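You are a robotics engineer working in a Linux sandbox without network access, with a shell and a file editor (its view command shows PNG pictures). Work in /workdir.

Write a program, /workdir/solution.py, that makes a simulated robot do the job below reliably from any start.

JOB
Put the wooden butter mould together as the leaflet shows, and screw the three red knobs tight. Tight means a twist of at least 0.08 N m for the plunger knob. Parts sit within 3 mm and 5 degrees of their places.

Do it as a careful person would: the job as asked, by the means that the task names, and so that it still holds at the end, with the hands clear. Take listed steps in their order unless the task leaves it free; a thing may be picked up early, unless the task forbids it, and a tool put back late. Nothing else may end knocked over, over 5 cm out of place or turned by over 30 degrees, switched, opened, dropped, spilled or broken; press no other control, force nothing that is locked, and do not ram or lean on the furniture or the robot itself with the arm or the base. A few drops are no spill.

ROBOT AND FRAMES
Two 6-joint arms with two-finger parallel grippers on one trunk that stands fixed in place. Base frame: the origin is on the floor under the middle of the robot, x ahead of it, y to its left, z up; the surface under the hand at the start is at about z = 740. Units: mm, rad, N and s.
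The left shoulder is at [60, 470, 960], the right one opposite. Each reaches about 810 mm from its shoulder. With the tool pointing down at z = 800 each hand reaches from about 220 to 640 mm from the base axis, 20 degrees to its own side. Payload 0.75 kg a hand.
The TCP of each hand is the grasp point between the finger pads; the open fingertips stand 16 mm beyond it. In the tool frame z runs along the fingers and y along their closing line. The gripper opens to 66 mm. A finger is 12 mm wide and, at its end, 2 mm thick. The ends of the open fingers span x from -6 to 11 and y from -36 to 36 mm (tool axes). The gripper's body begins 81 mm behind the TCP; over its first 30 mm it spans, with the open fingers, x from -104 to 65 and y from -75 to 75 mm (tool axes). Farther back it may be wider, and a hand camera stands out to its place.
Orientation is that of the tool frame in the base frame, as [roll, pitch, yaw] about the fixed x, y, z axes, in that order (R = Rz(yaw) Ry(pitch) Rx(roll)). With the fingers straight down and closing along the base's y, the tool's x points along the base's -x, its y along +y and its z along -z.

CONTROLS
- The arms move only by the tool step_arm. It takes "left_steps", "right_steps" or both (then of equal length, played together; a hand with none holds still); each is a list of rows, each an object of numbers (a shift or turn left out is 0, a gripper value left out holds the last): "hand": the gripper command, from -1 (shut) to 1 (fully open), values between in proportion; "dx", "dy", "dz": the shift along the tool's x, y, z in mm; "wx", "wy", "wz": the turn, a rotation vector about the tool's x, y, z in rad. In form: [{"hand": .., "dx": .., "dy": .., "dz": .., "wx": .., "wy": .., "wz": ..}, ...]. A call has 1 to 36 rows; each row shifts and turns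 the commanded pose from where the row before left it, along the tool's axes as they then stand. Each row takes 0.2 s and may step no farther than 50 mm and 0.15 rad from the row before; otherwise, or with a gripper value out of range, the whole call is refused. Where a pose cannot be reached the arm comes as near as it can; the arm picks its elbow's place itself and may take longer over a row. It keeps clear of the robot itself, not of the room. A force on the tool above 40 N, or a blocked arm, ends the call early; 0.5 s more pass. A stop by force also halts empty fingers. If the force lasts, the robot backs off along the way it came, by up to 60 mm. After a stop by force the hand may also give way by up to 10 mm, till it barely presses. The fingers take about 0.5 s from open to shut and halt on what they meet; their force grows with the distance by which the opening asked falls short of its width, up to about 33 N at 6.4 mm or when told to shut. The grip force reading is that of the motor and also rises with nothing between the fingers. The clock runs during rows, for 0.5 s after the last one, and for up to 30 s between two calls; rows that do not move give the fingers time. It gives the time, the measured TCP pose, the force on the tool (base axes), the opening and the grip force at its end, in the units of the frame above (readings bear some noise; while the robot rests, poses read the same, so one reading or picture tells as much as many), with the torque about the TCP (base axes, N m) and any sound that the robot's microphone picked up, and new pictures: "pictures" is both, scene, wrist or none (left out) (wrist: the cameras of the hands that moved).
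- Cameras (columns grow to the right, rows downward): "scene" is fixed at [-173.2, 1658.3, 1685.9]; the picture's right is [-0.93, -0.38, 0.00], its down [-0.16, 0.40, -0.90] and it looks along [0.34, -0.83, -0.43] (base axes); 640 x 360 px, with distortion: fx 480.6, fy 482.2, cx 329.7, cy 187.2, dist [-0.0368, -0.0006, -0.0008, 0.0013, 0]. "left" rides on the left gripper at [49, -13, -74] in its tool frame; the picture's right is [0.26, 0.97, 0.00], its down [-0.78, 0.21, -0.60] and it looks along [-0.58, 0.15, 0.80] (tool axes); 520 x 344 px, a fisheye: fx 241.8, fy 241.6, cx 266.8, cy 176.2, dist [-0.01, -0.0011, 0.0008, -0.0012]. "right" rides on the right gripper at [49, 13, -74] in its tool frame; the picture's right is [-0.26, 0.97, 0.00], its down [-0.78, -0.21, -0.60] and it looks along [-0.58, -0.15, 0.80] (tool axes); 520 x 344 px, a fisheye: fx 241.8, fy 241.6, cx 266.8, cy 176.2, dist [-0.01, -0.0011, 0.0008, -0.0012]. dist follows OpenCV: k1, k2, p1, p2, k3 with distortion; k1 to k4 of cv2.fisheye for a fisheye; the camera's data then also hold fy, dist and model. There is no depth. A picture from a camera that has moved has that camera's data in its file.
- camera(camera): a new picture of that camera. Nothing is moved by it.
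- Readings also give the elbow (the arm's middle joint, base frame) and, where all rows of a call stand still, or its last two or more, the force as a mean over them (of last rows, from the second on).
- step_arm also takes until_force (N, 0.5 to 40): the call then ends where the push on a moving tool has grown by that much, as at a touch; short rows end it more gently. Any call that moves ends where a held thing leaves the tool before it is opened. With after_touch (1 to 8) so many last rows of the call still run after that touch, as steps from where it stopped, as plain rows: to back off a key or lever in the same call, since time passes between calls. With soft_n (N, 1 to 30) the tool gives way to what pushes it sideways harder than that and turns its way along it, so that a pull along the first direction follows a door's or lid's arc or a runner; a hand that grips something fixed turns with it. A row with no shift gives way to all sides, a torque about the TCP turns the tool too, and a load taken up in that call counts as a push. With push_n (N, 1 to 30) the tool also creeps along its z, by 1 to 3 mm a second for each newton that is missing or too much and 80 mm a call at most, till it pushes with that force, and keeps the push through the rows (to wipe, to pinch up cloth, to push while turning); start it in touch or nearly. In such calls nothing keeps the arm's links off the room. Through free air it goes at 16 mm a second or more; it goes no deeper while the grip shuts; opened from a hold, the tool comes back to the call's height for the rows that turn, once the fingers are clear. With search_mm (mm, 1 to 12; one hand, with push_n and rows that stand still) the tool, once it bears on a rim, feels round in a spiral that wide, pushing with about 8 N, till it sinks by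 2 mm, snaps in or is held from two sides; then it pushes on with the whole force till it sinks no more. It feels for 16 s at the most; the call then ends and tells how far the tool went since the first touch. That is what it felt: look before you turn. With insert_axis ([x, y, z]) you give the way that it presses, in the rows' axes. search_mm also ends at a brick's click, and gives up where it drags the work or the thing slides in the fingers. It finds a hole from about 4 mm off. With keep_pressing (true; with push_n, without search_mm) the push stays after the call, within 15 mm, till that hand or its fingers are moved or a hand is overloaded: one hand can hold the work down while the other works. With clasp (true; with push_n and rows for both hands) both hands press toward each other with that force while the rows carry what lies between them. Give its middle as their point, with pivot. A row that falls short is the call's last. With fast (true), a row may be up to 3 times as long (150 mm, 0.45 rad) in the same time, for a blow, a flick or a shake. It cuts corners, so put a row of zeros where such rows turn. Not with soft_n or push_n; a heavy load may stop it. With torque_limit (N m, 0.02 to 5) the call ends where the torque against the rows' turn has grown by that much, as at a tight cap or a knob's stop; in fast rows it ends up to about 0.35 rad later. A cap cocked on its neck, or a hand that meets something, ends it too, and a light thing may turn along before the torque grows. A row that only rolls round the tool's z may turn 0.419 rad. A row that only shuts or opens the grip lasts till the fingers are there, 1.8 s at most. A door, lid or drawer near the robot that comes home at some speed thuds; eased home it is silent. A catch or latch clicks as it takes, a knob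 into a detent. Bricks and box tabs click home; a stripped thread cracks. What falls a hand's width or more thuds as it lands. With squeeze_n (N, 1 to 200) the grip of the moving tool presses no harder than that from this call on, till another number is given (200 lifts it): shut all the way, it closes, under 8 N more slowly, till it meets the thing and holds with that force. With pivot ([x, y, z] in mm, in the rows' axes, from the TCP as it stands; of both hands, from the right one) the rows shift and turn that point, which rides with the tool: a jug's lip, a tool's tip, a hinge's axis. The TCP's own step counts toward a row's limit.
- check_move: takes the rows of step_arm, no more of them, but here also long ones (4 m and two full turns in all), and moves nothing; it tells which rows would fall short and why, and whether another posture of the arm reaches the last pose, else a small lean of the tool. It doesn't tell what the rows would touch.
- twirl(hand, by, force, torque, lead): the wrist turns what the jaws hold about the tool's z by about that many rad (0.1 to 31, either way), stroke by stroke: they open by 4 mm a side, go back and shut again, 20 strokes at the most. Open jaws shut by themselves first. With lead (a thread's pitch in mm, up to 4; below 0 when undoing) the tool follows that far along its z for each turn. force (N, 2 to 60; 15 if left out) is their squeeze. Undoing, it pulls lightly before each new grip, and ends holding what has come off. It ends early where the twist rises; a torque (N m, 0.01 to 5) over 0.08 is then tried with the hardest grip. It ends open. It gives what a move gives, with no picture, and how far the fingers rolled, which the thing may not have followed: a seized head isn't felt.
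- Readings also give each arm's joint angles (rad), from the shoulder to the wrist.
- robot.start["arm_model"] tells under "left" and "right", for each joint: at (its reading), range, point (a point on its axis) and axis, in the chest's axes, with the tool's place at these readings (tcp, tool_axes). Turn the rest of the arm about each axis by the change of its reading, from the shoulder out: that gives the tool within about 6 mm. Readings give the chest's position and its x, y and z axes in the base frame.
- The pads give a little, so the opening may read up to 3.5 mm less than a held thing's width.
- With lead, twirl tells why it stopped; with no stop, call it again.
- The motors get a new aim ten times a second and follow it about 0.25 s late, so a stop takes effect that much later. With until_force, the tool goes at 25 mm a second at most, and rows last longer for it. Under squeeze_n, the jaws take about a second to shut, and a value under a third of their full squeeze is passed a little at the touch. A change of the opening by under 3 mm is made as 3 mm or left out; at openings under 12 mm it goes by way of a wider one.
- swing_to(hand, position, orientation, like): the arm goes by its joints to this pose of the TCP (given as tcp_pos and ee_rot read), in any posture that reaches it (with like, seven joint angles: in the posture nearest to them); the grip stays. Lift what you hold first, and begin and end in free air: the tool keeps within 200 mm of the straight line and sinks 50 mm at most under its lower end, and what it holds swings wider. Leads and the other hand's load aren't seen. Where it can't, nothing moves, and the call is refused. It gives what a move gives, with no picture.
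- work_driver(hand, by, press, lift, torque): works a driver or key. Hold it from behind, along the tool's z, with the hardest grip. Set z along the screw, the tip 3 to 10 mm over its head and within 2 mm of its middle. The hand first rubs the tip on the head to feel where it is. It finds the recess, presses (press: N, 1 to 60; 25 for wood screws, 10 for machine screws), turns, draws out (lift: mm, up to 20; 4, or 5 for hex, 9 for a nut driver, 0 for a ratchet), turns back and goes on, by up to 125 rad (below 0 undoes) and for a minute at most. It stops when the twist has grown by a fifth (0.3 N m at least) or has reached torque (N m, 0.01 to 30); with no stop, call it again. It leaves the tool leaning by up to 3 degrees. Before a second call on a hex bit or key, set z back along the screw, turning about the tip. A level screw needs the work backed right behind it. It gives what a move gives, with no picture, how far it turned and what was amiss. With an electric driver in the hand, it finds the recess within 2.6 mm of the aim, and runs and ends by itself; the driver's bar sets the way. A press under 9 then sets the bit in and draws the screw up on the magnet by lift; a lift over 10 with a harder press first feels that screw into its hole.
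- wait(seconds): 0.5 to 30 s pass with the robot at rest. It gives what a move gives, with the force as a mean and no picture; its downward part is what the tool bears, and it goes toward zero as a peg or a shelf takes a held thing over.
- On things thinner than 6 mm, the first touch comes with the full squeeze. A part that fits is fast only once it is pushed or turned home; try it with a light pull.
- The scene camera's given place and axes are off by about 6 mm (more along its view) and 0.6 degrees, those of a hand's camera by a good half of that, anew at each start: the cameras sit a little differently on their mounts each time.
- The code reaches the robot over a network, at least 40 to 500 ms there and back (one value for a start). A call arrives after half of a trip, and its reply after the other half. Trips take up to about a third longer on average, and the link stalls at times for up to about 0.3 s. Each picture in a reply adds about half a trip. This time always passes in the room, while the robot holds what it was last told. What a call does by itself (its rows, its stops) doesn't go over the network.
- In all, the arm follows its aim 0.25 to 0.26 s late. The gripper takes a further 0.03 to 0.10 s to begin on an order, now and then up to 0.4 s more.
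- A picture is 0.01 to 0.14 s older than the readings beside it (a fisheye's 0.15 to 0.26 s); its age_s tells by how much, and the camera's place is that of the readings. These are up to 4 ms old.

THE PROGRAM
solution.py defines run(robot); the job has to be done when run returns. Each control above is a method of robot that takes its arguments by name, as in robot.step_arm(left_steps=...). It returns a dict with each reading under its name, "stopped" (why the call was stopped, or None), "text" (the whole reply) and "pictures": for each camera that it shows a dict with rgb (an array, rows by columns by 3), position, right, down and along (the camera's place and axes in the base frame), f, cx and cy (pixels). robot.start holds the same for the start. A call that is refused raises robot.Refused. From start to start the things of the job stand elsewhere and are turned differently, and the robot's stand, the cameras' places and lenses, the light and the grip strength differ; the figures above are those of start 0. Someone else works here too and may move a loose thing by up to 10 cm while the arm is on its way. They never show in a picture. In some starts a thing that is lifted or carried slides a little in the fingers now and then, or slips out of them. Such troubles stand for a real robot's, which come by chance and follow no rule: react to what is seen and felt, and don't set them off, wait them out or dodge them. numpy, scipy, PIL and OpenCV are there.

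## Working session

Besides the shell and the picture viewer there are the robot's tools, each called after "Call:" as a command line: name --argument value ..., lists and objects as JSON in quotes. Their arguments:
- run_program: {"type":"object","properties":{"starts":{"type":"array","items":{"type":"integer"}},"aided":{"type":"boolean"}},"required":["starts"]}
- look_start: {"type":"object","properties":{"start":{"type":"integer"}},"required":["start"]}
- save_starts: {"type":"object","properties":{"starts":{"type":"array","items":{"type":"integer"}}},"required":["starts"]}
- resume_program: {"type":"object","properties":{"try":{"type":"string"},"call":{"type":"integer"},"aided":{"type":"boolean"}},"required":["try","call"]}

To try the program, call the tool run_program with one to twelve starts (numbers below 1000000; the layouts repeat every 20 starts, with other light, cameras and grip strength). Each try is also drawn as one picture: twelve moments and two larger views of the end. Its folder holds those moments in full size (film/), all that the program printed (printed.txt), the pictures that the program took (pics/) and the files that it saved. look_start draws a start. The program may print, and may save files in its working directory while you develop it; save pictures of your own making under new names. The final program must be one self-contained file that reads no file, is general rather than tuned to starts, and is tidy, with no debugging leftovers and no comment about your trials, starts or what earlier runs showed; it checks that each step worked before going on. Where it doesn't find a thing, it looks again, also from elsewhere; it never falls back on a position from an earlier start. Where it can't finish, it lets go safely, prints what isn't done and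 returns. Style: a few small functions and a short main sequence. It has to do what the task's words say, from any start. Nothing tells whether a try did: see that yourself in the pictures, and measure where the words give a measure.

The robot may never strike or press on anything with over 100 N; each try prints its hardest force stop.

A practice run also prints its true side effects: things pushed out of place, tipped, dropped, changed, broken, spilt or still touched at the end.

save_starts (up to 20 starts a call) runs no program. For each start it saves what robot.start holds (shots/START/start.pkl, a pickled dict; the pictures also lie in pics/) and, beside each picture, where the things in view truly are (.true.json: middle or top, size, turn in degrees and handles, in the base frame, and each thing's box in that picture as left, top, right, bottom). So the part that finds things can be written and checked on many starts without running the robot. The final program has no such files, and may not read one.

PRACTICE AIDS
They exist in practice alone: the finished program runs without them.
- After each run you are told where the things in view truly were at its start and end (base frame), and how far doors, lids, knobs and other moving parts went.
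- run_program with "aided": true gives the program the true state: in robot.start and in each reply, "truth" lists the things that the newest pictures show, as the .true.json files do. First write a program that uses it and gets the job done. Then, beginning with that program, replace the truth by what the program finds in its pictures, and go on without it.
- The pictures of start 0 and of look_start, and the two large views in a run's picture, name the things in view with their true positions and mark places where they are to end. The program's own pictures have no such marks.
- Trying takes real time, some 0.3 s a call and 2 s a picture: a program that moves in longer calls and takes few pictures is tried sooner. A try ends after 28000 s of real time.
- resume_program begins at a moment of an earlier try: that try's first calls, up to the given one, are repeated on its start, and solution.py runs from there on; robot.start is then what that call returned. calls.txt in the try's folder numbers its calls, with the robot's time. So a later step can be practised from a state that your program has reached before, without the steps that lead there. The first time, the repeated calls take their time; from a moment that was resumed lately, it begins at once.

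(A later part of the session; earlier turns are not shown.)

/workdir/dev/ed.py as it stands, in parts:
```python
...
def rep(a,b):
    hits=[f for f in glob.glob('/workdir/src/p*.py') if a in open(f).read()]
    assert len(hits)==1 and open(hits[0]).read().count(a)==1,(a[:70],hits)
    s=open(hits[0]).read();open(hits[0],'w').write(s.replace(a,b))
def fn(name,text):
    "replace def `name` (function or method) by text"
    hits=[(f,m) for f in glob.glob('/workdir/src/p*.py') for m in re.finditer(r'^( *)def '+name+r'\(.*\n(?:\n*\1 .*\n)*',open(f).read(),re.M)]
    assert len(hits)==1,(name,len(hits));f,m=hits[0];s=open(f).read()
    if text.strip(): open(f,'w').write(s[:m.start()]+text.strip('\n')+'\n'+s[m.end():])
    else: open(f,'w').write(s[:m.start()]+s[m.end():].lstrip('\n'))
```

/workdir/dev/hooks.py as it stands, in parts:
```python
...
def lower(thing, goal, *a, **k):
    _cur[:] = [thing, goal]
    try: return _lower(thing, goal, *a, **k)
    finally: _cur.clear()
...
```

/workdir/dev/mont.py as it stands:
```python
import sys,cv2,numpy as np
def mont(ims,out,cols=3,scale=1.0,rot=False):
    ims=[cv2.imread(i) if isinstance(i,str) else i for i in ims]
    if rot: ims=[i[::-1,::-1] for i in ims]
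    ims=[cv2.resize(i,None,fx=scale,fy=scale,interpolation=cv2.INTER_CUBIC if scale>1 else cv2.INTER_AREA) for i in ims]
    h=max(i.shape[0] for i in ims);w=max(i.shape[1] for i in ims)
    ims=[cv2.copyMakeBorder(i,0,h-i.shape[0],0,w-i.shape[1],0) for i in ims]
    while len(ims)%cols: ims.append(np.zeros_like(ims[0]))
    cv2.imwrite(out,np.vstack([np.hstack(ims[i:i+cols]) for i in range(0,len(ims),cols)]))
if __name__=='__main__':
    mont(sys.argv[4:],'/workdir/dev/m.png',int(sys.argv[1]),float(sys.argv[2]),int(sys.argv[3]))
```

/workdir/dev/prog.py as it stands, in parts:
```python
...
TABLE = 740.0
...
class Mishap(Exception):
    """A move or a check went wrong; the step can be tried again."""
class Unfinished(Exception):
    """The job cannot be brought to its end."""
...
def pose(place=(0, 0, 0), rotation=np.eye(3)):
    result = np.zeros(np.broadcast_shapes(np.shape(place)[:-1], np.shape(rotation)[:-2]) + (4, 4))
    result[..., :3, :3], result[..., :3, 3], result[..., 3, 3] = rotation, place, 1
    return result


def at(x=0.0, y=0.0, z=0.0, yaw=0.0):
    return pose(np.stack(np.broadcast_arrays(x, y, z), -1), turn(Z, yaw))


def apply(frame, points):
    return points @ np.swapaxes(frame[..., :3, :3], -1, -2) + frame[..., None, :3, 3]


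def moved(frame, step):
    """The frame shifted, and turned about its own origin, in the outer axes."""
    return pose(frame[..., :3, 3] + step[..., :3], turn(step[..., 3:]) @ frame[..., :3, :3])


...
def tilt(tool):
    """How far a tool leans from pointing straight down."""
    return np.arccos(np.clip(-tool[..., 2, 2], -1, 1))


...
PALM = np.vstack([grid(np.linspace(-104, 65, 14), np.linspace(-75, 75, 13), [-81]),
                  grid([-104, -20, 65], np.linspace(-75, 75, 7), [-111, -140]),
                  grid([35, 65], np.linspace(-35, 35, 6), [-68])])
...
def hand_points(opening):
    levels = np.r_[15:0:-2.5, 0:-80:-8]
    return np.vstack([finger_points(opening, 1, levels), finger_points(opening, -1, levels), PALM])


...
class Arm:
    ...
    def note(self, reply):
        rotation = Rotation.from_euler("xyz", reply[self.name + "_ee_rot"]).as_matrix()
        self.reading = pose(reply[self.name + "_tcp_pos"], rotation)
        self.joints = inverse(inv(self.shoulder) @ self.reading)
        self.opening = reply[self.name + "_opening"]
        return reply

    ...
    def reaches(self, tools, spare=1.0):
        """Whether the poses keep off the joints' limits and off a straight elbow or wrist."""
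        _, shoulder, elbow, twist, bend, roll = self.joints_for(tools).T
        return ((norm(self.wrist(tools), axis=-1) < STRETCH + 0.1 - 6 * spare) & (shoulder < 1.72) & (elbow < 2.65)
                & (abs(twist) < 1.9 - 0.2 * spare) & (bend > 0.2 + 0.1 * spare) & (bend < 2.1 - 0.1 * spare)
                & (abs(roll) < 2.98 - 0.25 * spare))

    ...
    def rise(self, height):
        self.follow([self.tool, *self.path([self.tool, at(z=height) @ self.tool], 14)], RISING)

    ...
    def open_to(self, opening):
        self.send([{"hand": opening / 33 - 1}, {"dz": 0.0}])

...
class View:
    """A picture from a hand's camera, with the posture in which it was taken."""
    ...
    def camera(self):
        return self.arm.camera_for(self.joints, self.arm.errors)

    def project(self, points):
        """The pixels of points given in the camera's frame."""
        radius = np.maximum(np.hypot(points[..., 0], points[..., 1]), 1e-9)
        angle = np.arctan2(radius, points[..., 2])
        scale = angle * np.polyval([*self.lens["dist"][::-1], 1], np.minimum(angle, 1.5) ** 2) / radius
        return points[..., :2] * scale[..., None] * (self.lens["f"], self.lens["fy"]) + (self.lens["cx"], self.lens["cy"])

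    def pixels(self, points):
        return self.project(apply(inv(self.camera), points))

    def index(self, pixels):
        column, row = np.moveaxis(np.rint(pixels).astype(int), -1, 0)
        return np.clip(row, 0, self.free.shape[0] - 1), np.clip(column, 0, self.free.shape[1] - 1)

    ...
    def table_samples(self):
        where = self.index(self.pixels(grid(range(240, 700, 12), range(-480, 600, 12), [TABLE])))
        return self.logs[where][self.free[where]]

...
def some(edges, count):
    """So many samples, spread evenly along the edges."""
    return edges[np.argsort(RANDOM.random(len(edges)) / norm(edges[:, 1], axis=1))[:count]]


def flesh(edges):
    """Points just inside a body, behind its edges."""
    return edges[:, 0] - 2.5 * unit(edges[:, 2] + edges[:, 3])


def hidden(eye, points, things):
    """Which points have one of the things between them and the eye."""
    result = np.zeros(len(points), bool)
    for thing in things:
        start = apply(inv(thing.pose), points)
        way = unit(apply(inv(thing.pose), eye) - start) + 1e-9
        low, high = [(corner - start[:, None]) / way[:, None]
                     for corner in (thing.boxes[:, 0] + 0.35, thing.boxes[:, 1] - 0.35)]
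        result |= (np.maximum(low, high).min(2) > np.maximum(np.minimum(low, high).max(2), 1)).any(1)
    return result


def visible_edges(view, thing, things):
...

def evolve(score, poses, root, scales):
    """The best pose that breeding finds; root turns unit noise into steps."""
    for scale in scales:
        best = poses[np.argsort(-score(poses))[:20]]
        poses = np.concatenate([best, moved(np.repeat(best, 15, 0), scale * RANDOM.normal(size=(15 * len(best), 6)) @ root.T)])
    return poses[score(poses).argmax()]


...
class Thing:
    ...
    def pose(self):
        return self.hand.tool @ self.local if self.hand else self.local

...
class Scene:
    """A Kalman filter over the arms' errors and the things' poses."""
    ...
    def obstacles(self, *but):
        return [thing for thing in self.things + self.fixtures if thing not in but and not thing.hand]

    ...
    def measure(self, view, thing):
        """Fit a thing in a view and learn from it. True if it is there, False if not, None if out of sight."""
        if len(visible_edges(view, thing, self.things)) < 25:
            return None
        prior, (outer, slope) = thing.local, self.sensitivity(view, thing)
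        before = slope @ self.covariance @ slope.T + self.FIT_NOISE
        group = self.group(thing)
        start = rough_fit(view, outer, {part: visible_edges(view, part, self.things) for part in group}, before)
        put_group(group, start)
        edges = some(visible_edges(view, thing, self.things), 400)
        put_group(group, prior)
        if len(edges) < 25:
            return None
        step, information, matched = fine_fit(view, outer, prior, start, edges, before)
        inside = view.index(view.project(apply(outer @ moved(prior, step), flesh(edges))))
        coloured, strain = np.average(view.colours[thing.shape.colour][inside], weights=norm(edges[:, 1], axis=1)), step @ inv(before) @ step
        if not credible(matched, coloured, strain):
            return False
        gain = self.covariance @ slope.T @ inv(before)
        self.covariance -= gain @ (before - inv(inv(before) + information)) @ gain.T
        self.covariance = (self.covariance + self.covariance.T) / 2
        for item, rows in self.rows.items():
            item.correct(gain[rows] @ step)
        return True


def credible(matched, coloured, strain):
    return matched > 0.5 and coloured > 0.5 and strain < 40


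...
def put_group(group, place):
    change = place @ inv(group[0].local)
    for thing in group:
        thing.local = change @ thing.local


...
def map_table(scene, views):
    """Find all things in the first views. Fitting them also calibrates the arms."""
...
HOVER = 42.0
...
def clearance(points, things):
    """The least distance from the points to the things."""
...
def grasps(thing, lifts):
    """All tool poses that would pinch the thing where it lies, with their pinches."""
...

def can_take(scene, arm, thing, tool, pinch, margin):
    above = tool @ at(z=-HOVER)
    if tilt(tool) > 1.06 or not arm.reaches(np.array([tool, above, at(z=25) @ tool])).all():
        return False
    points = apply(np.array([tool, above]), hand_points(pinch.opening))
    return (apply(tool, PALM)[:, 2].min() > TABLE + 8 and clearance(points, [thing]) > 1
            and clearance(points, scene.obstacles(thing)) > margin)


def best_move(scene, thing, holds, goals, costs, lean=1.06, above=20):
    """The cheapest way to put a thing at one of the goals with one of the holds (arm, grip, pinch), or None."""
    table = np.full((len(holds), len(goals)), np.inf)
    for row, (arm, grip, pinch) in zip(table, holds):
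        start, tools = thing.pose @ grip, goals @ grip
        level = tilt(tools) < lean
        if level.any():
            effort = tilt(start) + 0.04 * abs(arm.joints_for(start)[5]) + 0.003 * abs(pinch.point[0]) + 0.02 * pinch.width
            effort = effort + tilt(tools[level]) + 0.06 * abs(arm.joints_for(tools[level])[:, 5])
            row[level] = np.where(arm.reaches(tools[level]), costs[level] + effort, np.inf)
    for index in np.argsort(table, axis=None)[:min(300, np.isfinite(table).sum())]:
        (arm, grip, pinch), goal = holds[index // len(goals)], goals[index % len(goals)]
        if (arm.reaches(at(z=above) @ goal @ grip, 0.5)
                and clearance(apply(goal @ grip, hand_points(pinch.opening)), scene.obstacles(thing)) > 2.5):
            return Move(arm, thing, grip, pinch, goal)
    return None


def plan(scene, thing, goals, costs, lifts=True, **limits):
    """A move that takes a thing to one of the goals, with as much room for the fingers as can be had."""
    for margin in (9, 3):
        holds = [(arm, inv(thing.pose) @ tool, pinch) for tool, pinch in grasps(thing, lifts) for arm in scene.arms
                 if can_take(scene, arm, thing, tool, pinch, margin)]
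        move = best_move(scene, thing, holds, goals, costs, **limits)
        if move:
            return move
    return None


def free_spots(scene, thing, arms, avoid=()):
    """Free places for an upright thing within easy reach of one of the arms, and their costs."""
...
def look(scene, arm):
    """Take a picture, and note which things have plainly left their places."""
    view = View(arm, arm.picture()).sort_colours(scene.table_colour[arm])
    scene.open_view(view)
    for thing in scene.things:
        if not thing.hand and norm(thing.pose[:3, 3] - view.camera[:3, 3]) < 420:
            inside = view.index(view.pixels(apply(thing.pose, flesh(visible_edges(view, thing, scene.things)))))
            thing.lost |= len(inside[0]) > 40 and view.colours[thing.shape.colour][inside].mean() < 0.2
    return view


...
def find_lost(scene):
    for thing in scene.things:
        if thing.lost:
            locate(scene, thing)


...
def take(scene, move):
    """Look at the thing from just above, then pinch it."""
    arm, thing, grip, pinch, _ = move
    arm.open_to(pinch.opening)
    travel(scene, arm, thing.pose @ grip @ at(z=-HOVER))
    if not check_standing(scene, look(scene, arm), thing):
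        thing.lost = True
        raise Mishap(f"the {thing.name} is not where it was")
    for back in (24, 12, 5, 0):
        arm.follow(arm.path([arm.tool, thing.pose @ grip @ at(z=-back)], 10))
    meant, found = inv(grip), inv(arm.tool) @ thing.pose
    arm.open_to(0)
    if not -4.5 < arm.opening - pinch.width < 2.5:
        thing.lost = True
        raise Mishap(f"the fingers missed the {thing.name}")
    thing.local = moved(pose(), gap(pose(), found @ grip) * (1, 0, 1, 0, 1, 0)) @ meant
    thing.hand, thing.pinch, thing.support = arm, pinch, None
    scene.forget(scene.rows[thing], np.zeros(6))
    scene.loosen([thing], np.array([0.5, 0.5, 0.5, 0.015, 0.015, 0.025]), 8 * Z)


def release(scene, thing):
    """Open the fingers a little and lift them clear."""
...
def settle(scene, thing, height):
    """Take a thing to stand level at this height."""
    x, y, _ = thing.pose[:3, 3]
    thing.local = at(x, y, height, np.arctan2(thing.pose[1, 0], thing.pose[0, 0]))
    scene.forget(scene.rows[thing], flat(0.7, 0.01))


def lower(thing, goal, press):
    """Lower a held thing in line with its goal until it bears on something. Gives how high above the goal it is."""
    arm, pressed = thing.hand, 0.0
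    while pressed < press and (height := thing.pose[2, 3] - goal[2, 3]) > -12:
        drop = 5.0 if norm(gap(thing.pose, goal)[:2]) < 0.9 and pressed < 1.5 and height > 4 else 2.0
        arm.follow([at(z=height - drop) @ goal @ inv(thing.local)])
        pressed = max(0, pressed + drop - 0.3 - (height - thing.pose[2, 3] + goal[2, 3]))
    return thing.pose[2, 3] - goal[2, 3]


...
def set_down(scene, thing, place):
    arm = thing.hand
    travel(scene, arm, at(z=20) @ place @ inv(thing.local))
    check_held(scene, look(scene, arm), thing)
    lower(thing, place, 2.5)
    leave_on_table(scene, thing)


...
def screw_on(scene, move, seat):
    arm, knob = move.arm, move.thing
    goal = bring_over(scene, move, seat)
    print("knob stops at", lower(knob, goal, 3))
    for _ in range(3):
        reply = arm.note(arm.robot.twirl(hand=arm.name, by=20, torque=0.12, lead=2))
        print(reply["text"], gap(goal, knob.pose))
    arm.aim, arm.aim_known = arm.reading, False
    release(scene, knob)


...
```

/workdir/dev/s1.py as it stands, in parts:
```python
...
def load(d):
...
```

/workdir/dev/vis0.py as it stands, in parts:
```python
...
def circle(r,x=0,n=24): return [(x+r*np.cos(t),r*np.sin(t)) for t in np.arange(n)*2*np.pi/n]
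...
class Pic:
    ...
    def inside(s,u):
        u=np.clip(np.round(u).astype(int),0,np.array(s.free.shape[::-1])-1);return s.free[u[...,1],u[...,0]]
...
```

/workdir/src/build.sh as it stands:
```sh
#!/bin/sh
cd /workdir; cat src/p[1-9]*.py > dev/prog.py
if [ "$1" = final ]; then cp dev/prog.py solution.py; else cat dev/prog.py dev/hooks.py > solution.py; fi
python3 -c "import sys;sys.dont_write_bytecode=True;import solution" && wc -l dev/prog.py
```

View /workdir/dev/m.png

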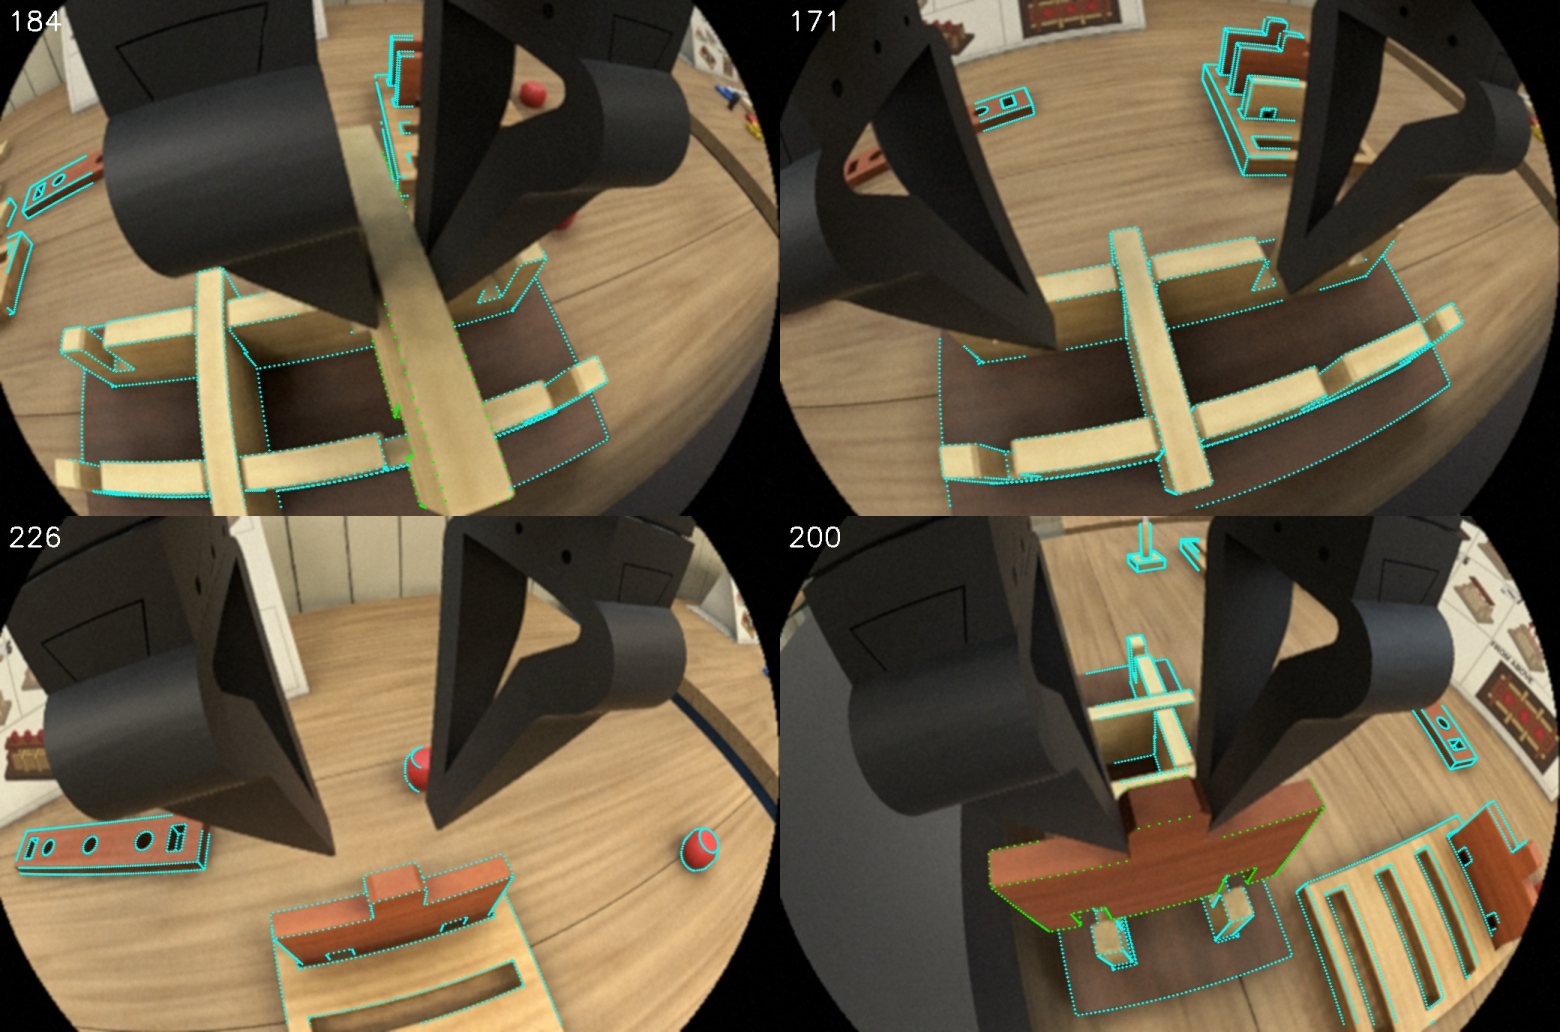

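```bash
cd /workdir; python3 dev/mont.py 1 1.0 0 runs/011_start13/film/11_375s.png; cat dev/dv.py; cat dev/s1.py; cat dev/fake.py; cat dev/ed.py
```

```text
import os;os.environ['OMP_NUM_THREADS']=os.environ['OPENBLAS_NUM_THREADS']='1'
import prog,pickle,sys,time,glob
from prog import *
from mont import mont
np.set_printoptions(precision=2,suppress=True,linewidth=170)
NAME={'mould base':'base','mould side':'side','mould divider':'divider','mould end':'end','butter plunger':'plunger','mould yoke':'yoke','plunger knob':'knob','long draining rack':'long rack','short draining rack':'short rack'}
def draw(view,things,s=2,use=None):
    im=cv2.resize(np.asarray(view.lens['rgb'])[...,::-1],None,fx=s,fy=s,interpolation=cv2.INTER_CUBIC)
    for t in use or things:
        for x,y in (view.pixels(apply(t.pose,visible_edges(view,t,things)[:,0]))+.5)*s-.5: cv2.circle(im,(int(x*8),int(y*8)),5,(255,255,0),-1,cv2.LINE_AA,3)
    return im
def err(t,truth):
    c=[u for u in truth if NAME.get(u['name'])==t.name]
    if not c:return np.full(3,np.nan)
    u=min(c,key=lambda u:norm(u['centre'][:2]-t.pose[:2,3]));p=360/t.shape.symmetry
    return np.r_[t.pose[:2,3]-u['centre'][:2],0 if t.name=='knob' else (np.degrees(np.arctan2(t.pose[1,0],t.pose[0,0]))-u['yaw']+p/2)%p-p/2]
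from dv import *
Q=[];_c=prog.credible;_m=Scene.measure
def cred(*a): Q[-1]+=list(a);return _c(*a)
def meas(s,v,t):
    Q.append([t.name,norm(t.pose[:3,3]-v.camera[:3,3]),v.k]);r=_m(s,v,t)
    if r is None:Q.pop()
    else:Q[-1].append(r)
    return r
View.k=-1;prog.credible=cred;Scene.measure=meas
def load(d):
    L=pickle.load(open(d+'/log.pkl','rb'))
    class R: start=L[0][2]
    s=Scene(R);views=[];tr=[]
    for arm in s.arms: assert find_camera(s,arm,R.start['pictures'][arm.name])
    for n,kw,r in L[1:]:
        if kw.get('pictures') and len(views)<16:
            arm=s.arms['right_steps' in kw];arm.note(r);views.append(View(arm,r['pictures'][arm.name]));views[-1].k=len(views)-1;tr+=r.get('truth',[])
    return s,views,tr
if __name__=='__main__':
  for d in sys.argv[1:]:
    s,views,tr=load(d);t0=time.time();n0=len(Q);miss=map_table(s,views)
    E=np.array([err(t,tr) for t in s.things])
    print(d,round(time.time()-t0),'missing',[t.name for t in miss],'med',np.median(E,0),'bad',[(t.name,e) for t,e in zip(s.things,E) if not abs(e-np.median(E,0)).max()<3.5],'fits',len(Q)-n0,sum(q[-1] for q in Q[n0:]))
  for n in NAME.values():
    A=np.array([q[1:] for q in Q if q[0]==n],float);print(n,len(A),A[:,-1].mean().round(2),*np.percentile(A[:,2:5],[5,25,50,95],axis=0).T)
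  mont([draw(v,s.things,1) for v in views],'m.png',4,.95,True)
"kinematic dry run of the job logic with perfect perception"
from dv import *
import json
class Fake:
    Refused=Exception
    def __init__(s):
        s.start=pickle.load(open('/workdir/shots/0/start.pkl','rb'));s.op={'left':66,'right':66};s.rows=0;s.calls=0
        s.T={h:pose(s.start[h+'_tcp_pos'],Rotation.from_euler('xyz',s.start[h+'_ee_rot']).as_matrix()) for h in s.op}
    def reply(s):
        r={'stopped':None,'text':'','pictures':{}};s.calls+=1
        for h,T in s.T.items(): r.update({h+'_tcp_pos':T[:3,3],h+'_ee_rot':Rotation.from_matrix(T[:3,:3]).as_euler('xyz'),h+'_opening':s.op[h]})
        return r
    def step_arm(s,**k):
        for h in s.op:
            for w in k.get(h+'_steps',[]):
                v=np.array([w.get(n,0) for n in('dx','dy','dz','wx','wy','wz')],float);assert norm(v[:3])<=50 and norm(v[3:])<=.15
                s.T[h]=s.T[h]@moved(pose(),v);s.rows+=1
                q=inverse(at(-60,-470 if h=='left' else 470,-960)@s.T[h]);assert abs(q[5])<3.03 and q[4]>.12 and q[2]>.4,q
                if 'hand' in w:s.op[h]=33*(w['hand']+1) or s.width
        return s.reply()
    def swing_to(s,hand,position,orientation): s.T[hand]=pose(position,Rotation.from_euler('xyz',orientation).as_matrix());return s.reply()
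    def twirl(s,**k): return s.reply()
def layout(k):
    T={}
    src=[json.load(open(f'/workdir/shots/{k}/pics/000_{c}.true.json'))['things'] for c in('scene','left','right')]
    f=f'/workdir/dev/truth{k}.pkl'
    if os.path.exists(f):src.append(pickle.load(open(f,'rb')))
    for t in sum(src,[]):
        if t['name'] in NAME:T[NAME[t['name']],tuple(t['centre'][:2])]=at(*t['centre'][:2],round(t['foot_top_z'][0]),np.radians(t['yaw']))
    D={}
    for (n,_),P in T.items():D.setdefault(n,[]).append(P)
    if 'long rack' not in D:D['long rack']=[at(z=-8)@(D['side'][0]+D['side'][1])/2]
    return D
def go(k,tweak=None):
    R=Fake();D=layout(k);out=[]
    if tweak:tweak(D)
    def mt(scene,views):
        stock(scene)
        for t in scene.things:t.local=D[t.name].pop() if D[t.name] else at(300,-400,740);t.lost=False
        y=scene.named('yoke')[0];b=scene.named('base')[0]
        L=Thing('leaflet',at(700,b.pose[1,3]+40,TABLE))
        while min(room(L,L.pose,t) for t in scene.things)<25:L.local=at(5)@L.local
        scene.fixtures.append(L)
    def tk(scene,m):
        R.width=m.pinch.width;out.append(f"{m.thing.name[:2]}{m.arm.name[0].upper()}{np.degrees(tilt(m.thing.pose@m.grip)):.0f}"+('' if m.goal[2,3]>741 else '~' if not m.pinch.lifts else '_'));_take(scene,m)
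        if m.thing.name=='base':out[-1]+='(%d,%d,%d)'%(*m.goal[:2,3],np.degrees(gap(m.thing.pose,m.goal)[5]))
    def low(t,goal,*a,**k):t.hand.follow([goal@inv(t.local)]);return 0
    prog.map_table=mt;prog.take=tk;prog.lower=low;prog.View=lambda *a:None;Arm.picture=lambda s:None;prog.find_camera=lambda *a:True
    prog.look=lambda *a:None;prog.check_standing=lambda *a:True;prog.check_held=prog.check_mould=lambda *a:None;prog.print=lambda *a:out.append('!'+str(a[0])) if 'knob stops' not in str(a[0]) and a[0] else None
    t0=time.time()
    try:prog.run(R)
    except Exception as e:
        out.append('FAIL '+repr(e))
        if not isinstance(e,(Mishap,Unfinished)):import traceback;traceback.print_exc()
    print(k,round(time.time()-t0),R.calls,R.rows,' '.join(out),flush=True)
_take=prog.take
if __name__=='__main__':
    for k in sys.argv[1:]:go(int(k))
import re,glob
def rep(a,b):
    hits=[f for f in glob.glob('/workdir/src/p*.py') if a in open(f).read()]
    assert len(hits)==1 and open(hits[0]).read().count(a)==1,(a[:70],hits)
    s=open(hits[0]).read();open(hits[0],'w').write(s.replace(a,b))
def fn(name,text):
    "replace def `name` (function or method) by text"
    hits=[(f,m) for f in glob.glob('/workdir/src/p*.py') for m in re.finditer(r'^( *)def '+name+r'\(.*\n(?:\n*\1 .*\n)*',open(f).read(),re.M)]
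    assert len(hits)==1,(name,len(hits));f,m=hits[0];s=open(f).read()
    if text.strip(): open(f,'w').write(s[:m.start()]+text.strip('\n')+'\n'+s[m.end():])
    else: open(f,'w').write(s[:m.start()]+s[m.end():].lstrip('\n'))
```

View /workdir/dev/m.png

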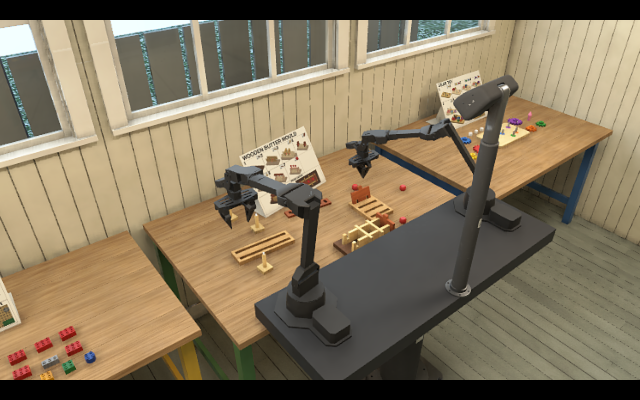

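```bash
cd /workdir/dev; cat > w1.py <<'E'
from dv import *
for d in sys.argv[1:]:
    L=pickle.load(open(d+'/log.pkl','rb'))
    class R: start=L[0][2]
    s=Scene(R)
    for i,(n,kw,r) in enumerate(L):
        if kw.get('pictures'):
            arm=s.arms['right_steps' in kw];arm.note(r);v=View(arm,r['pictures'][arm.name]);S=v.table_samples()
            m=np.median(S,0);a=np.log(v.image[v.image.sum(2)>15].mean(0))
            print(i,arm.name[0],len(S),np.round([m[1],m[0]-m[1],m[1]-m[2]],3).tolist(),'mean',np.round([a[1],a[0]-a[1],a[1]-a[2]],3).tolist())
E
python3 w1.py ../runs/011_start7 | awk '{gsub(/0000[0-9]*/,"");gsub(/9999[0-9]*/,"");print}'
```

```text
5 l 1964 [4.7870001792907715, 0.23, 0.335] mean [4.422999858856201, 0.223, 0.287]
7 l 1541 [4.806000232696533, 0.256, 0.344] mean [4.514999866485596, 0.21, 0.28]
9 l 1364 [4.784999847412109, 0.23, 0.337] mean [4.298999786376953, 0.211, 0.279]
11 l 2527 [4.72599983215332, 0.244, 0.33] mean [4.336999893188477, 0.206, 0.277]
13 l 2175 [4.745999813079834, 0.246, 0.337] mean [4.367000102996826, 0.228, 0.28]
15 l 683 [4.815, 0.245, 0.335] mean [4.506, 0.20, 0.300]
17 l 1419 [4.7870001792907715, 0.241, 0.335] mean [4.468999862670898, 0.221, 0.316]
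19 l 1226 [4.824999809265137, 0.237, 0.347] mean [4.493, 0.216, 0.314]
22 r 1814 [4.876999855041504, 0.188, 0.321] mean [4.540999889373779, 0.165, 0.270]
24 r 1556 [4.901, 0.187, 0.319] mean [4.613999843597412, 0.160, 0.254]
26 r 1048 [4.933, 0.184, 0.314] mean [4.480, 0.158, 0.25]
28 r 2856 [4.947, 0.181, 0.300] mean [4.571, 0.156, 0.25]
30 r 2478 [4.823999881744385, 0.197, 0.310] mean [4.506, 0.180, 0.273]
32 r 516 [4.888, 0.188, 0.312] mean [4.598, 0.152, 0.27]
34 r 1135 [4.948999881744385, 0.194, 0.303] mean [4.598, 0.156, 0.275]
36 r 910 [4.92, 0.18, 0.312] mean [4.585, 0.165, 0.289]
41 l 1184 [4.620999813079834, 0.314, 0.393] mean [4.205999851226807, 0.27, 0.305]
61 l 1160 [4.843999862670898, 0.231, 0.331] mean [4.252999782562256, 0.237, 0.277]
65 l 709 [4.747000217437744, 0.240, 0.356] mean [4.39300012588501, 0.237, 0.368]
74 l 1043 [4.835, 0.232, 0.323] mean [4.185999870300293, 0.237, 0.331]
87 l 1397 [4.868, 0.236, 0.324] mean [4.374, 0.231, 0.307]
91 l 946 [4.798999786376953, 0.234, 0.333] mean [4.382999897003174, 0.224, 0.331]
100 l 635 [4.815, 0.228, 0.333] mean [4.210, 0.206, 0.296]
111 l 1286 [4.815, 0.232, 0.333] mean [4.302, 0.229, 0.314]
116 r 974 [4.796, 0.259, 0.298] mean [4.426000118255615, 0.216, 0.31]
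125 r 1030 [4.868, 0.174, 0.312] mean [4.381, 0.160, 0.296]
142 r 1048 [4.874, 0.179, 0.312] mean [4.39300012588501, 0.160, 0.294]
171 r 1333 [4.907, 0.18, 0.317] mean [4.456999778747559, 0.172, 0.298]
175 r 940 [4.755000114440918, 0.261, 0.289] mean [4.361, 0.223, 0.319]
184 r 996 [4.941, 0.175, 0.307] mean [4.502999782562256, 0.156, 0.296]
```

```bash
cd /workdir/dev; cat > w2.py <<'E'
from s1 import *
out={}
for d in sys.argv[2:]:
    s,views,tr=load(d);map_table(s,views)
    for v in views:
        for t in s.things:
            if norm(t.pose[:3,3]-v.camera[:3,3])<400:
                e=some(visible_edges(v,t,s.things),60)
                if len(e)>20:
                    w=v.index(v.pixels(apply(t.pose,flesh(e))));out.setdefault(t.shape.colour,[]).append(v.logs[w]-s.table_colour[v.arm])
        out.setdefault('table',[]).append(v.table_samples()[::30]-s.table_colour[v.arm])
pickle.dump(out,open(sys.argv[1],'wb'))
E
python3 w2.py ca.pkl ../runs/010_start{0,2,3,4,5,6} & python3 w2.py cb.pkl ../runs/010_start{8,10,11,12} ../runs/011_start{7,13}; wait
cat > w3.py <<'E'
from dv import *
A=[pickle.load(open(f,'rb')) for f in('ca.pkl','cb.pkl')]
im=np.full((700,1400,3),255,np.uint8)
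C={'table':(160,160,160),'dark':(200,0,0),'pale':(0,200,200),'russet':(0,100,255),'red':(200,0,200)}
for k,c in C.items():
    P=np.vstack(A[0][k]+A[1][k]);r,g,b=P.T
    for x,y,z in zip(r-g,g-b,g):
        cv2.circle(im,(int(200+x*500),int(400-y*700)),0,c);cv2.circle(im,(int(900+(x-.55*y)*500),int(200-z*250)),0,c)
for v in np.arange(-.2,1,.1):
    for o in(200,900):cv2.putText(im,'%.1f'%v,(int(o+v*500)-10,690),0,.4,(0,0,0));cv2.line(im,(int(o+v*500),660),(int(o+v*500),675),(0,0,0))
for v in np.arange(-.4,.6,.1):cv2.putText(im,'%.1f'%v,(0,int(400-v*700)),0,.4,(0,0,0))
for v in np.arange(-1.8,.7,.2):cv2.putText(im,'%.1f'%v,(720,int(200-v*250)),0,.4,(0,0,0))
cv2.imwrite('m.png',im)
L=pickle.load(open('../runs/011_start7/log.pkl','rb'));I=np.log(cv2.GaussianBlur(np.float32(L[184][2]['pictures']['right']['rgb']),(0,0),1.2)+6)[::-1,::-1]-[4.9+.187,4.9,4.9-.312]
for x,y in((130,420),(560,330),(570,430),(160,500),(330,505),(300,420)):
    r,g,b=I[int(y/1.5),int(x/1.5)];print(x,y,np.array([r-g,g-b,g,r-g-.55*(g-b)]))
E
python3 w3.py
```

```text
130 420 [ 0.03 -0.11 -0.57  0.09]
560 330 [ 0.04 -0.09 -0.41  0.09]
570 430 [ 0.03 -0.1  -0.4   0.09]
160 500 [ 0.04 -0.02 -0.81  0.05]
330 505 [ 0.04 -0.1  -0.71  0.09]
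300 420 [ 0.05 -0.03 -1.42  0.07]
```

View /workdir/dev/m.png

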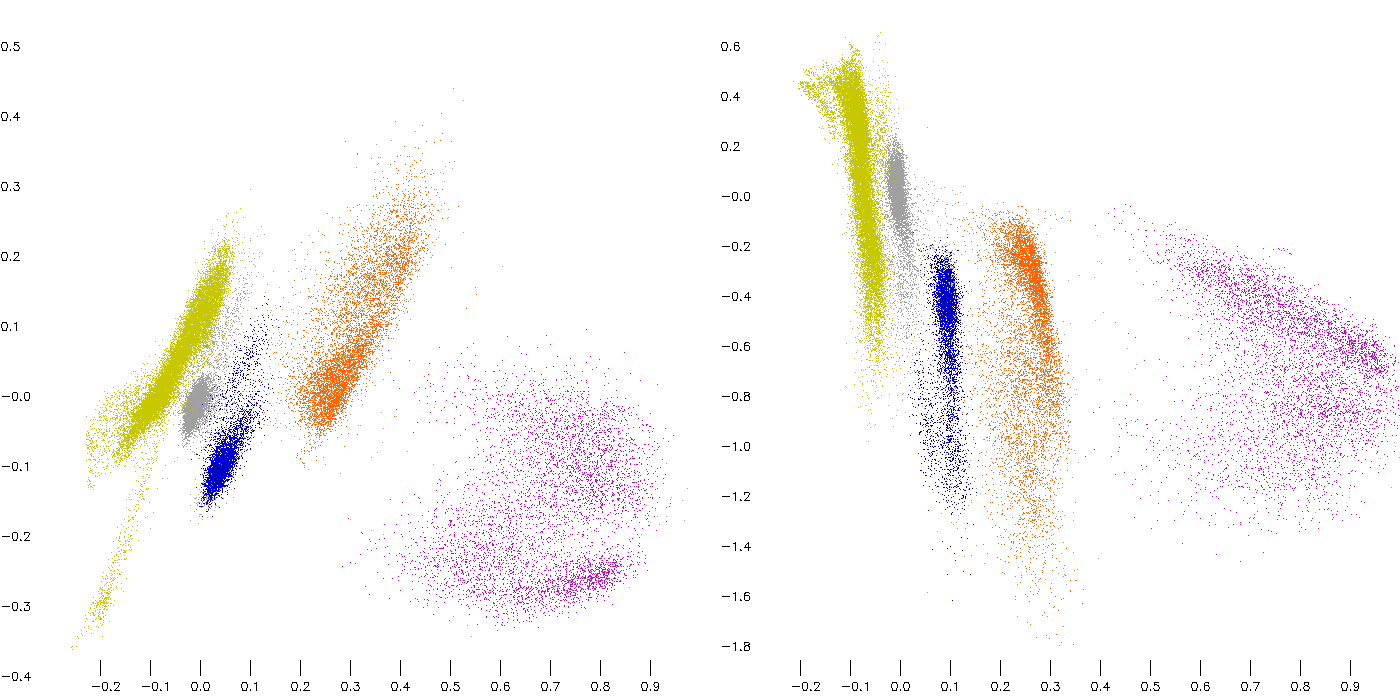

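```bash
cd /workdir/src; PYTHONPATH=../dev python3 - <<'E'
from ed import *
rep('''def evolve(score''','''def colour_samples(view, thing, things):
    """Whether the picture has the thing's colour, at points where the thing should be in plain sight."""
    points = apply(thing.pose, flesh(some(visible_edges(view, thing, things), 300)))
    others = [other for other in things if other is not thing]
    where = view.index(view.pixels(points[~hidden(view.camera[:3, 3], points, others, 2)]))
    return view.colours[thing.shape.colour][where]


def evolve(score''')
rep('def hidden(eye, points, things):','def hidden(eye, points, things, margin=-0.35):')
rep('(thing.boxes[:, 0] + 0.35, thing.boxes[:, 1] - 0.35)','(thing.boxes[:, 0] - margin, thing.boxes[:, 1] + margin)')
rep('''        inside = view.index(view.project(apply(outer @ moved(prior, step), flesh(edges))))
        coloured, strain = np.average(view.colours[thing.shape.colour][inside], weights=norm(edges[:, 1], axis=1)), step @ inv(before) @ step
        if not credible(matched, coloured, strain):
''','''        put_group(group, moved(prior, step))
        samples = colour_samples(view, thing, self.things)
        put_group(group, prior)
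        if not credible(matched, (samples.sum() + 3) / (len(samples) + 5), step @ inv(before) @ step):
''')
rep('''            inside = view.index(view.pixels(apply(thing.pose, flesh(visible_edges(view, thing, scene.things)))))
            thing.lost |= len(inside[0]) > 40 and view.colours[thing.shape.colour][inside].mean() < 0.2
''','''            samples = colour_samples(view, thing, scene.things)
            thing.lost |= len(samples) > max(40, len(thing.shape.edges) / 8) and samples.mean() < 0.2
''')
fn('can_take','''
def finger_room(scene, arm, thing, tool, pinch):
    """How much room the hand has on its way to a pinch; none if it cannot get there."""
    above = tool @ at(z=-HOVER)
    if tilt(tool) > 1.06 or not arm.reaches(np.array([tool, above, at(z=25) @ tool])).all():
        return 0
    points = apply(np.array([tool, above]), hand_points(pinch.opening))
    if apply(tool, PALM)[:, 2].min() < TABLE + 8 or clearance(points, [thing]) < 1:
        return 0
    return clearance(points, scene.obstacles(thing))
''')
fn('plan','''
def plan(scene, thing, goals, costs, lifts=True, **limits):
    """A move that takes a thing to one of the goals, or None."""
    if thing.hand:
        return best_move(scene, thing, [(thing.hand, inv(thing.local), thing.pinch, 0)], goals, costs, **limits)
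    holds = [(arm, inv(thing.pose) @ tool, pinch, 2 / space) for tool, pinch in grasps(thing, lifts) for arm in scene.arms
             if (space := finger_room(scene, arm, thing, tool, pinch)) > 3]
    return best_move(scene, thing, holds, goals, costs, **limits)
''')
rep('(arm, grip, pinch), or None','(arm, grip, pinch, cost), or None')
rep('for row, (arm, grip, pinch) in zip','for row, (arm, grip, pinch, effort) in zip')
rep('            effort = tilt(start)','            effort += tilt(start)')
rep('(arm, grip, pinch), goal = holds','(arm, grip, pinch, _), goal = holds')
rep('(height := thing.pose[2, 3] - goal[2, 3]) > -12:','(height := thing.pose[2, 3] - goal[2, 3]) > floor:')
rep('def lower(thing, goal, press):','def lower(thing, goal, press, floor=0.7):')
rep('lower(knob, goal, 3)','lower(knob, goal, 3, -5)')
rep('lower(thing, place, 2.5)','lower(thing, place, 2.5, -3)')
fn('persist','''
def free_hands(scene):
    """After a mishap: note what has fallen from the fingers, and put down what is still held."""
    for thing in scene.things:
        if thing.hand and thing.hand.opening < thing.pinch.width - 5:
            release(scene, thing)
            settle(scene, thing, TABLE)
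            thing.lost = True
        elif thing.hand:
            move = plan(scene, thing, *free_spots(scene, thing, [thing.hand]))
            set_down(scene, thing, move.goal)


def persist(scene, step, *arguments):
    for _ in range(10):
        try:
            free_hands(scene)
            find_lost(scene)
            if step(scene, *arguments):
                return
        except Mishap as mishap:
            print(f"Trying again: {mishap}.")
    raise Unfinished("too many tries")
''')
rep('''        thing.lost = True
        raise Mishap(f"the fingers missed''','''        thing.lost = True
        arm.open_to(pinch.opening)
        arm.rise(HOVER)
        raise Mishap(f"the fingers missed''')
E
./build.sh; cd ../dev; python3 fake.py 0 7 13
```

```text
1322 dev/prog.py
0 16 315 1478 baL0~(309,-44,0) siL0 siL5 diR0 diR0 enR5 enR5 plL0 plL30_ plL15 plL55_ plL0 yoL20~ yoL0 knR0 knR0 knR40_ knR0
7 11 261 1212 baL0~(288,-23,0) siL0 siL0 diR0 diR0 enR5 enR0 plL0 plL10 plL25 yoL0 knR0 knR0 knR15_ knR0
13 13 307 1329 baL0~(332,-20,45) siL0 siL0 diR0 diR0 enR0 enR0 plL10 plL5 plL45_ plL0 yoL25~ yoL0 knR0 knR0 knR5_ knR0
```

Call:
run_program --starts '[7,13,0,4]' --aided true

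```text
start 7: the program ran to its end; ended at 217 s after 115 calls; force stops 0; side effects: none; picture: runs/012_start7/film.png
truly, at the start (base frame, mm): mould base middle [396.0, 61.0, 751.0], turned -91.0 degrees; mould side middle [413.0, 386.0, 776.0], turned -89.0 degrees; mould side middle [455.0, 387.0, 776.0], turned -89.0 degrees; mould divider middle [428.0, -168.0, 772.0], turned -101.0 degrees; mould divider middle [472.0, -176.0, 772.0], turned -101.0 degrees; mould end middle [515.0, -184.0, 788.0], turned -101.0 degrees; mould end middle [558.0, -192.0, 788.0], turned -101.0 degrees; butter plunger middle [733.0, 487.0, 785.0], turned 16.0 degrees; butter plunger middle [533.0, 354.0, 785.0], turned -90.0 degrees; butter plunger middle [607.0, 423.0, 785.0], turned -44.0 degrees; mould yoke middle [564.0, 178.0, 746.0], turned -79.0 degrees; plunger knob middle [663.0, -277.0, 753.0], turned -9.0 degrees; plunger knob middle [532.0, -302.0, 753.0], turned -96.0 degrees; plunger knob middle [367.0, -211.0, 753.0], turned 3.0 degrees; short draining rack middle [493.0, -180.0, 750.0], turned -101.0 degrees; long draining rack middle [434.0, 386.0, 750.0], turned -89.0 degrees
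truly, at the end (base frame, mm): mould base middle [269.0, -7.0, 751.0], turned -93.0 degrees; mould side middle [299.0, -20.0, 788.0], turned -94.0 degrees; mould side middle [454.0, 387.0, 776.0], turned -89.0 degrees; mould divider middle [428.0, -168.0, 772.0], turned -101.0 degrees; mould divider middle [472.0, -176.0, 772.0], turned -101.0 degrees; mould end middle [515.0, -184.0, 788.0], turned -101.0 degrees; mould end middle [558.0, -192.0, 788.0], turned -101.0 degrees; butter plunger middle [733.0, 487.0, 785.0], turned 16.0 degrees; butter plunger middle [533.0, 354.0, 785.0], turned -90.0 degrees; butter plunger middle [607.0, 423.0, 785.0], turned -44.0 degrees; mould yoke middle [564.0, 178.0, 746.0], turned -79.0 degrees; plunger knob middle [663.0, -277.0, 753.0], turned -9.0 degrees; plunger knob middle [532.0, -302.0, 753.0], turned -96.0 degrees; plunger knob middle [367.0, -211.0, 753.0], turned 3.0 degrees; short draining rack middle [493.0, -180.0, 750.0], turned -101.0 degrees; long draining rack middle [433.0, 386.0, 750.0], turned -89.0 degrees

start 13: the program ran to its end; ended at 512 s after 314 calls; force stops 0; side effects: none; picture: runs/012_start13/film.png
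truly, at the start (base frame, mm): mould base middle [416.0, 64.0, 751.0], turned 130.0 degrees; mould side middle [488.0, 365.0, 776.0], turned -94.0 degrees; mould side middle [529.0, 362.0, 776.0], turned -94.0 degrees; mould divider middle [380.0, -182.0, 772.0], turned -92.0 degrees; mould divider middle [424.0, -183.0, 772.0], turned -92.0 degrees; mould end middle [468.0, -184.0, 788.0], turned -92.0 degrees; mould end middle [512.0, -186.0, 788.0], turned -92.0 degrees; butter plunger middle [776.0, 367.0, 785.0], turned -169.0 degrees; butter plunger middle [392.0, 428.0, 785.0], turned 6.0 degrees; butter plunger middle [634.0, 313.0, 785.0], turned 175.0 degrees; mould yoke middle [625.0, 39.0, 746.0], turned -98.0 degrees; plunger knob middle [619.0, -248.0, 753.0], turned -95.0 degrees; plunger knob middle [467.0, -432.0, 753.0], turned 121.0 degrees; plunger knob middle [275.0, -232.0, 753.0], turned 46.0 degrees; short draining rack middle [446.0, -184.0, 750.0], turned -92.0 degrees
truly, at the end (base frame, mm): mould base middle [258.0, -10.0, 751.0], turned 92.0 degrees; mould side middle [227.0, -10.0, 784.0], turned -87.0 degrees; mould side middle [289.0, -8.0, 784.0], turned -87.0 degrees; mould divider middle [257.0, 22.0, 787.0], turned -178.0 degrees; mould divider middle [259.0, -40.0, 787.0], turned -178.0 degrees; mould end middle [254.0, 84.0, 803.0], turned 3.0 degrees; mould end middle [263.0, -101.0, 803.0], turned -178.0 degrees; butter plunger middle [776.0, 367.0, 785.0], turned -169.0 degrees; butter plunger middle [254.0, 54.0, 808.0], turned -87.0 degrees; butter plunger middle [634.0, 313.0, 785.0], turned 175.0 degrees; mould yoke middle [625.0, 39.0, 746.0], turned -98.0 degrees; plunger knob middle [619.0, -248.0, 753.0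], turned -95.0 degrees; plunger knob middle [467.0, -432.0, 753.0], turned 121.0 degrees; plunger knob middle [275.0, -232.0, 753.0], turned 46.0 degrees; short draining rack middle [437.0, -187.0, 750.0], turned -92.0 degrees; long draining rack middle [503.0, 364.0, 750.0], turned -94.0 degrees

start 0: the program ran to its end; ended at 2543 s after 1670 calls; force stops 0; side effects: none; picture: runs/012_start0/film.png
truly, at the start (base frame, mm): mould base middle [441.0, 52.0, 751.0], turned -115.0 degrees; mould side middle [506.0, 407.0, 776.0], turned -92.0 degrees; mould side middle [548.0, 406.0, 776.0], turned -92.0 degrees; mould divider middle [454.0, -195.0, 772.0], turned -90.0 degrees; mould divider middle [498.0, -195.0, 772.0], turned -90.0 degrees; mould end middle [542.0, -195.0, 788.0], turned -90.0 degrees; mould end middle [586.0, -195.0, 788.0], turned -90.0 degrees; butter plunger middle [776.0, 238.0, 785.0], turned 130.0 degrees; butter plunger middle [744.0, 402.0, 785.0], turned 43.0 degrees; butter plunger middle [265.0, 278.0, 785.0], turned 157.0 degrees; mould yoke middle [636.0, 101.0, 746.0], turned 80.0 degrees; plunger knob middle [325.0, -223.0, 753.0], turned 53.0 degrees; plunger knob middle [404.0, -339.0, 753.0], turned 37.0 degrees; plunger knob middle [654.0, -72.0, 753.0], turned 169.0 degrees; short draining rack middle [520.0, -195.0, 750.0], turned -90.0 degrees
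truly, at the end (base frame, mm): mould base middle [310.0, -31.0, 751.0], turned -119.0 degrees; mould side middle [337.0, -46.0, 784.0], turned -119.0 degrees; mould side middle [283.0, -15.0, 784.0], turned -119.0 degrees; mould divider middle [295.0, -58.0, 788.0], turned 151.0 degrees; mould divider middle [326.0, -3.0, 787.0], turned 151.0 degrees; mould end middle [265.0, -112.0, 803.0], turned -29.0 degrees; mould end middle [356.0, 51.0, 803.0], turned -29.0 degrees; butter plunger middle [340.0, 24.0, 808.0], turned 151.0 degrees; butter plunger middle [279.0, -85.0, 808.0], turned 151.0 degrees; mould yoke middle [649.0, 64.0, 746.0], turned 67.0 degrees; plunger knob middle [325.0, -223.0, 753.0], turned 53.0 degrees; plunger knob middle [404.0, -339.0, 753.0], turned 37.0 degrees; plunger knob middle [439.0, -52.0, 753.0], turned -128.0 degrees; leaflet middle [824.0, -50.0, 873.0], turned -98.0 degrees; long draining rack middle [521.0, 407.0, 750.0], turned -92.0 degrees; short draining rack middle [510.0, -198.0, 750.0], turned -90.0 degrees

start 4: the program ran to its end; ended at 769 s after 555 calls; force stops 0; side effects: none; picture: runs/012_start4/film.png
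truly, at the start (base frame, mm): mould base middle [404.0, 17.0, 751.0], turned -15.0 degrees; mould side middle [450.0, 398.0, 776.0], turned -90.0 degrees; mould side middle [492.0, 398.0, 776.0], turned -90.0 degrees; mould divider middle [329.0, -217.0, 772.0], turned -86.0 degrees; mould divider middle [373.0, -214.0, 772.0], turned -86.0 degrees; mould end middle [417.0, -211.0, 788.0], turned -86.0 degrees; mould end middle [461.0, -208.0, 788.0], turned -86.0 degrees; butter plunger middle [595.0, 565.0, 785.0], turned -72.0 degrees; butter plunger middle [645.0, -24.0, 785.0], turned -17.0 degrees; butter plunger middle [760.0, 430.0, 785.0], turned 135.0 degrees; mould yoke middle [480.0, 205.0, 746.0], turned 10.0 degrees; plunger knob middle [552.0, -355.0, 753.0], turned -15.0 degrees; plunger knob middle [656.0, -321.0, 753.0], turned 113.0 degrees; plunger knob middle [565.0, -162.0, 753.0], turned 39.0 degrees; short draining rack middle [395.0, -213.0, 750.0], turned -86.0 degrees; long draining rack middle [471.0, 398.0, 750.0], turned -90.0 degrees
truly, at the end (base frame, mm): mould base middle [344.0, -17.0, 751.0], turned -16.0 degrees; mould side middle [351.0, 13.0, 784.0], turned -16.0 degrees; mould side middle [335.0, -47.0, 784.0], turned 164.0 degrees; mould divider middle [372.0, -25.0, 788.0], turned -106.0 degrees; mould divider middle [313.0, -9.0, 787.0], turned -106.0 degrees; mould end middle [433.0, -42.0, 804.0], turned -106.0 degrees; mould end middle [254.0, 8.0, 803.0], turned -106.0 degrees; butter plunger middle [401.0, -33.0, 808.0], turned -106.0 degrees; butter plunger middle [645.0, -24.0, 785.0], turned -17.0 degrees; butter plunger middle [760.0, 430.0, 785.0], turned 135.0 degrees; mould yoke middle [480.0, 205.0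, 746.0], turned 10.0 degrees; plunger knob middle [552.0, -355.0, 753.0], turned -15.0 degrees; plunger knob middle [656.0, -321.0, 753.0], turned 113.0 degrees; plunger knob middle [565.0, -162.0, 753.0], turned 39.0 degrees; short draining rack middle [383.0, -216.0, 750.0], turned -86.0 degrees; leaflet middle [831.0, 79.0, 873.0], turned -84.0 degrees
```

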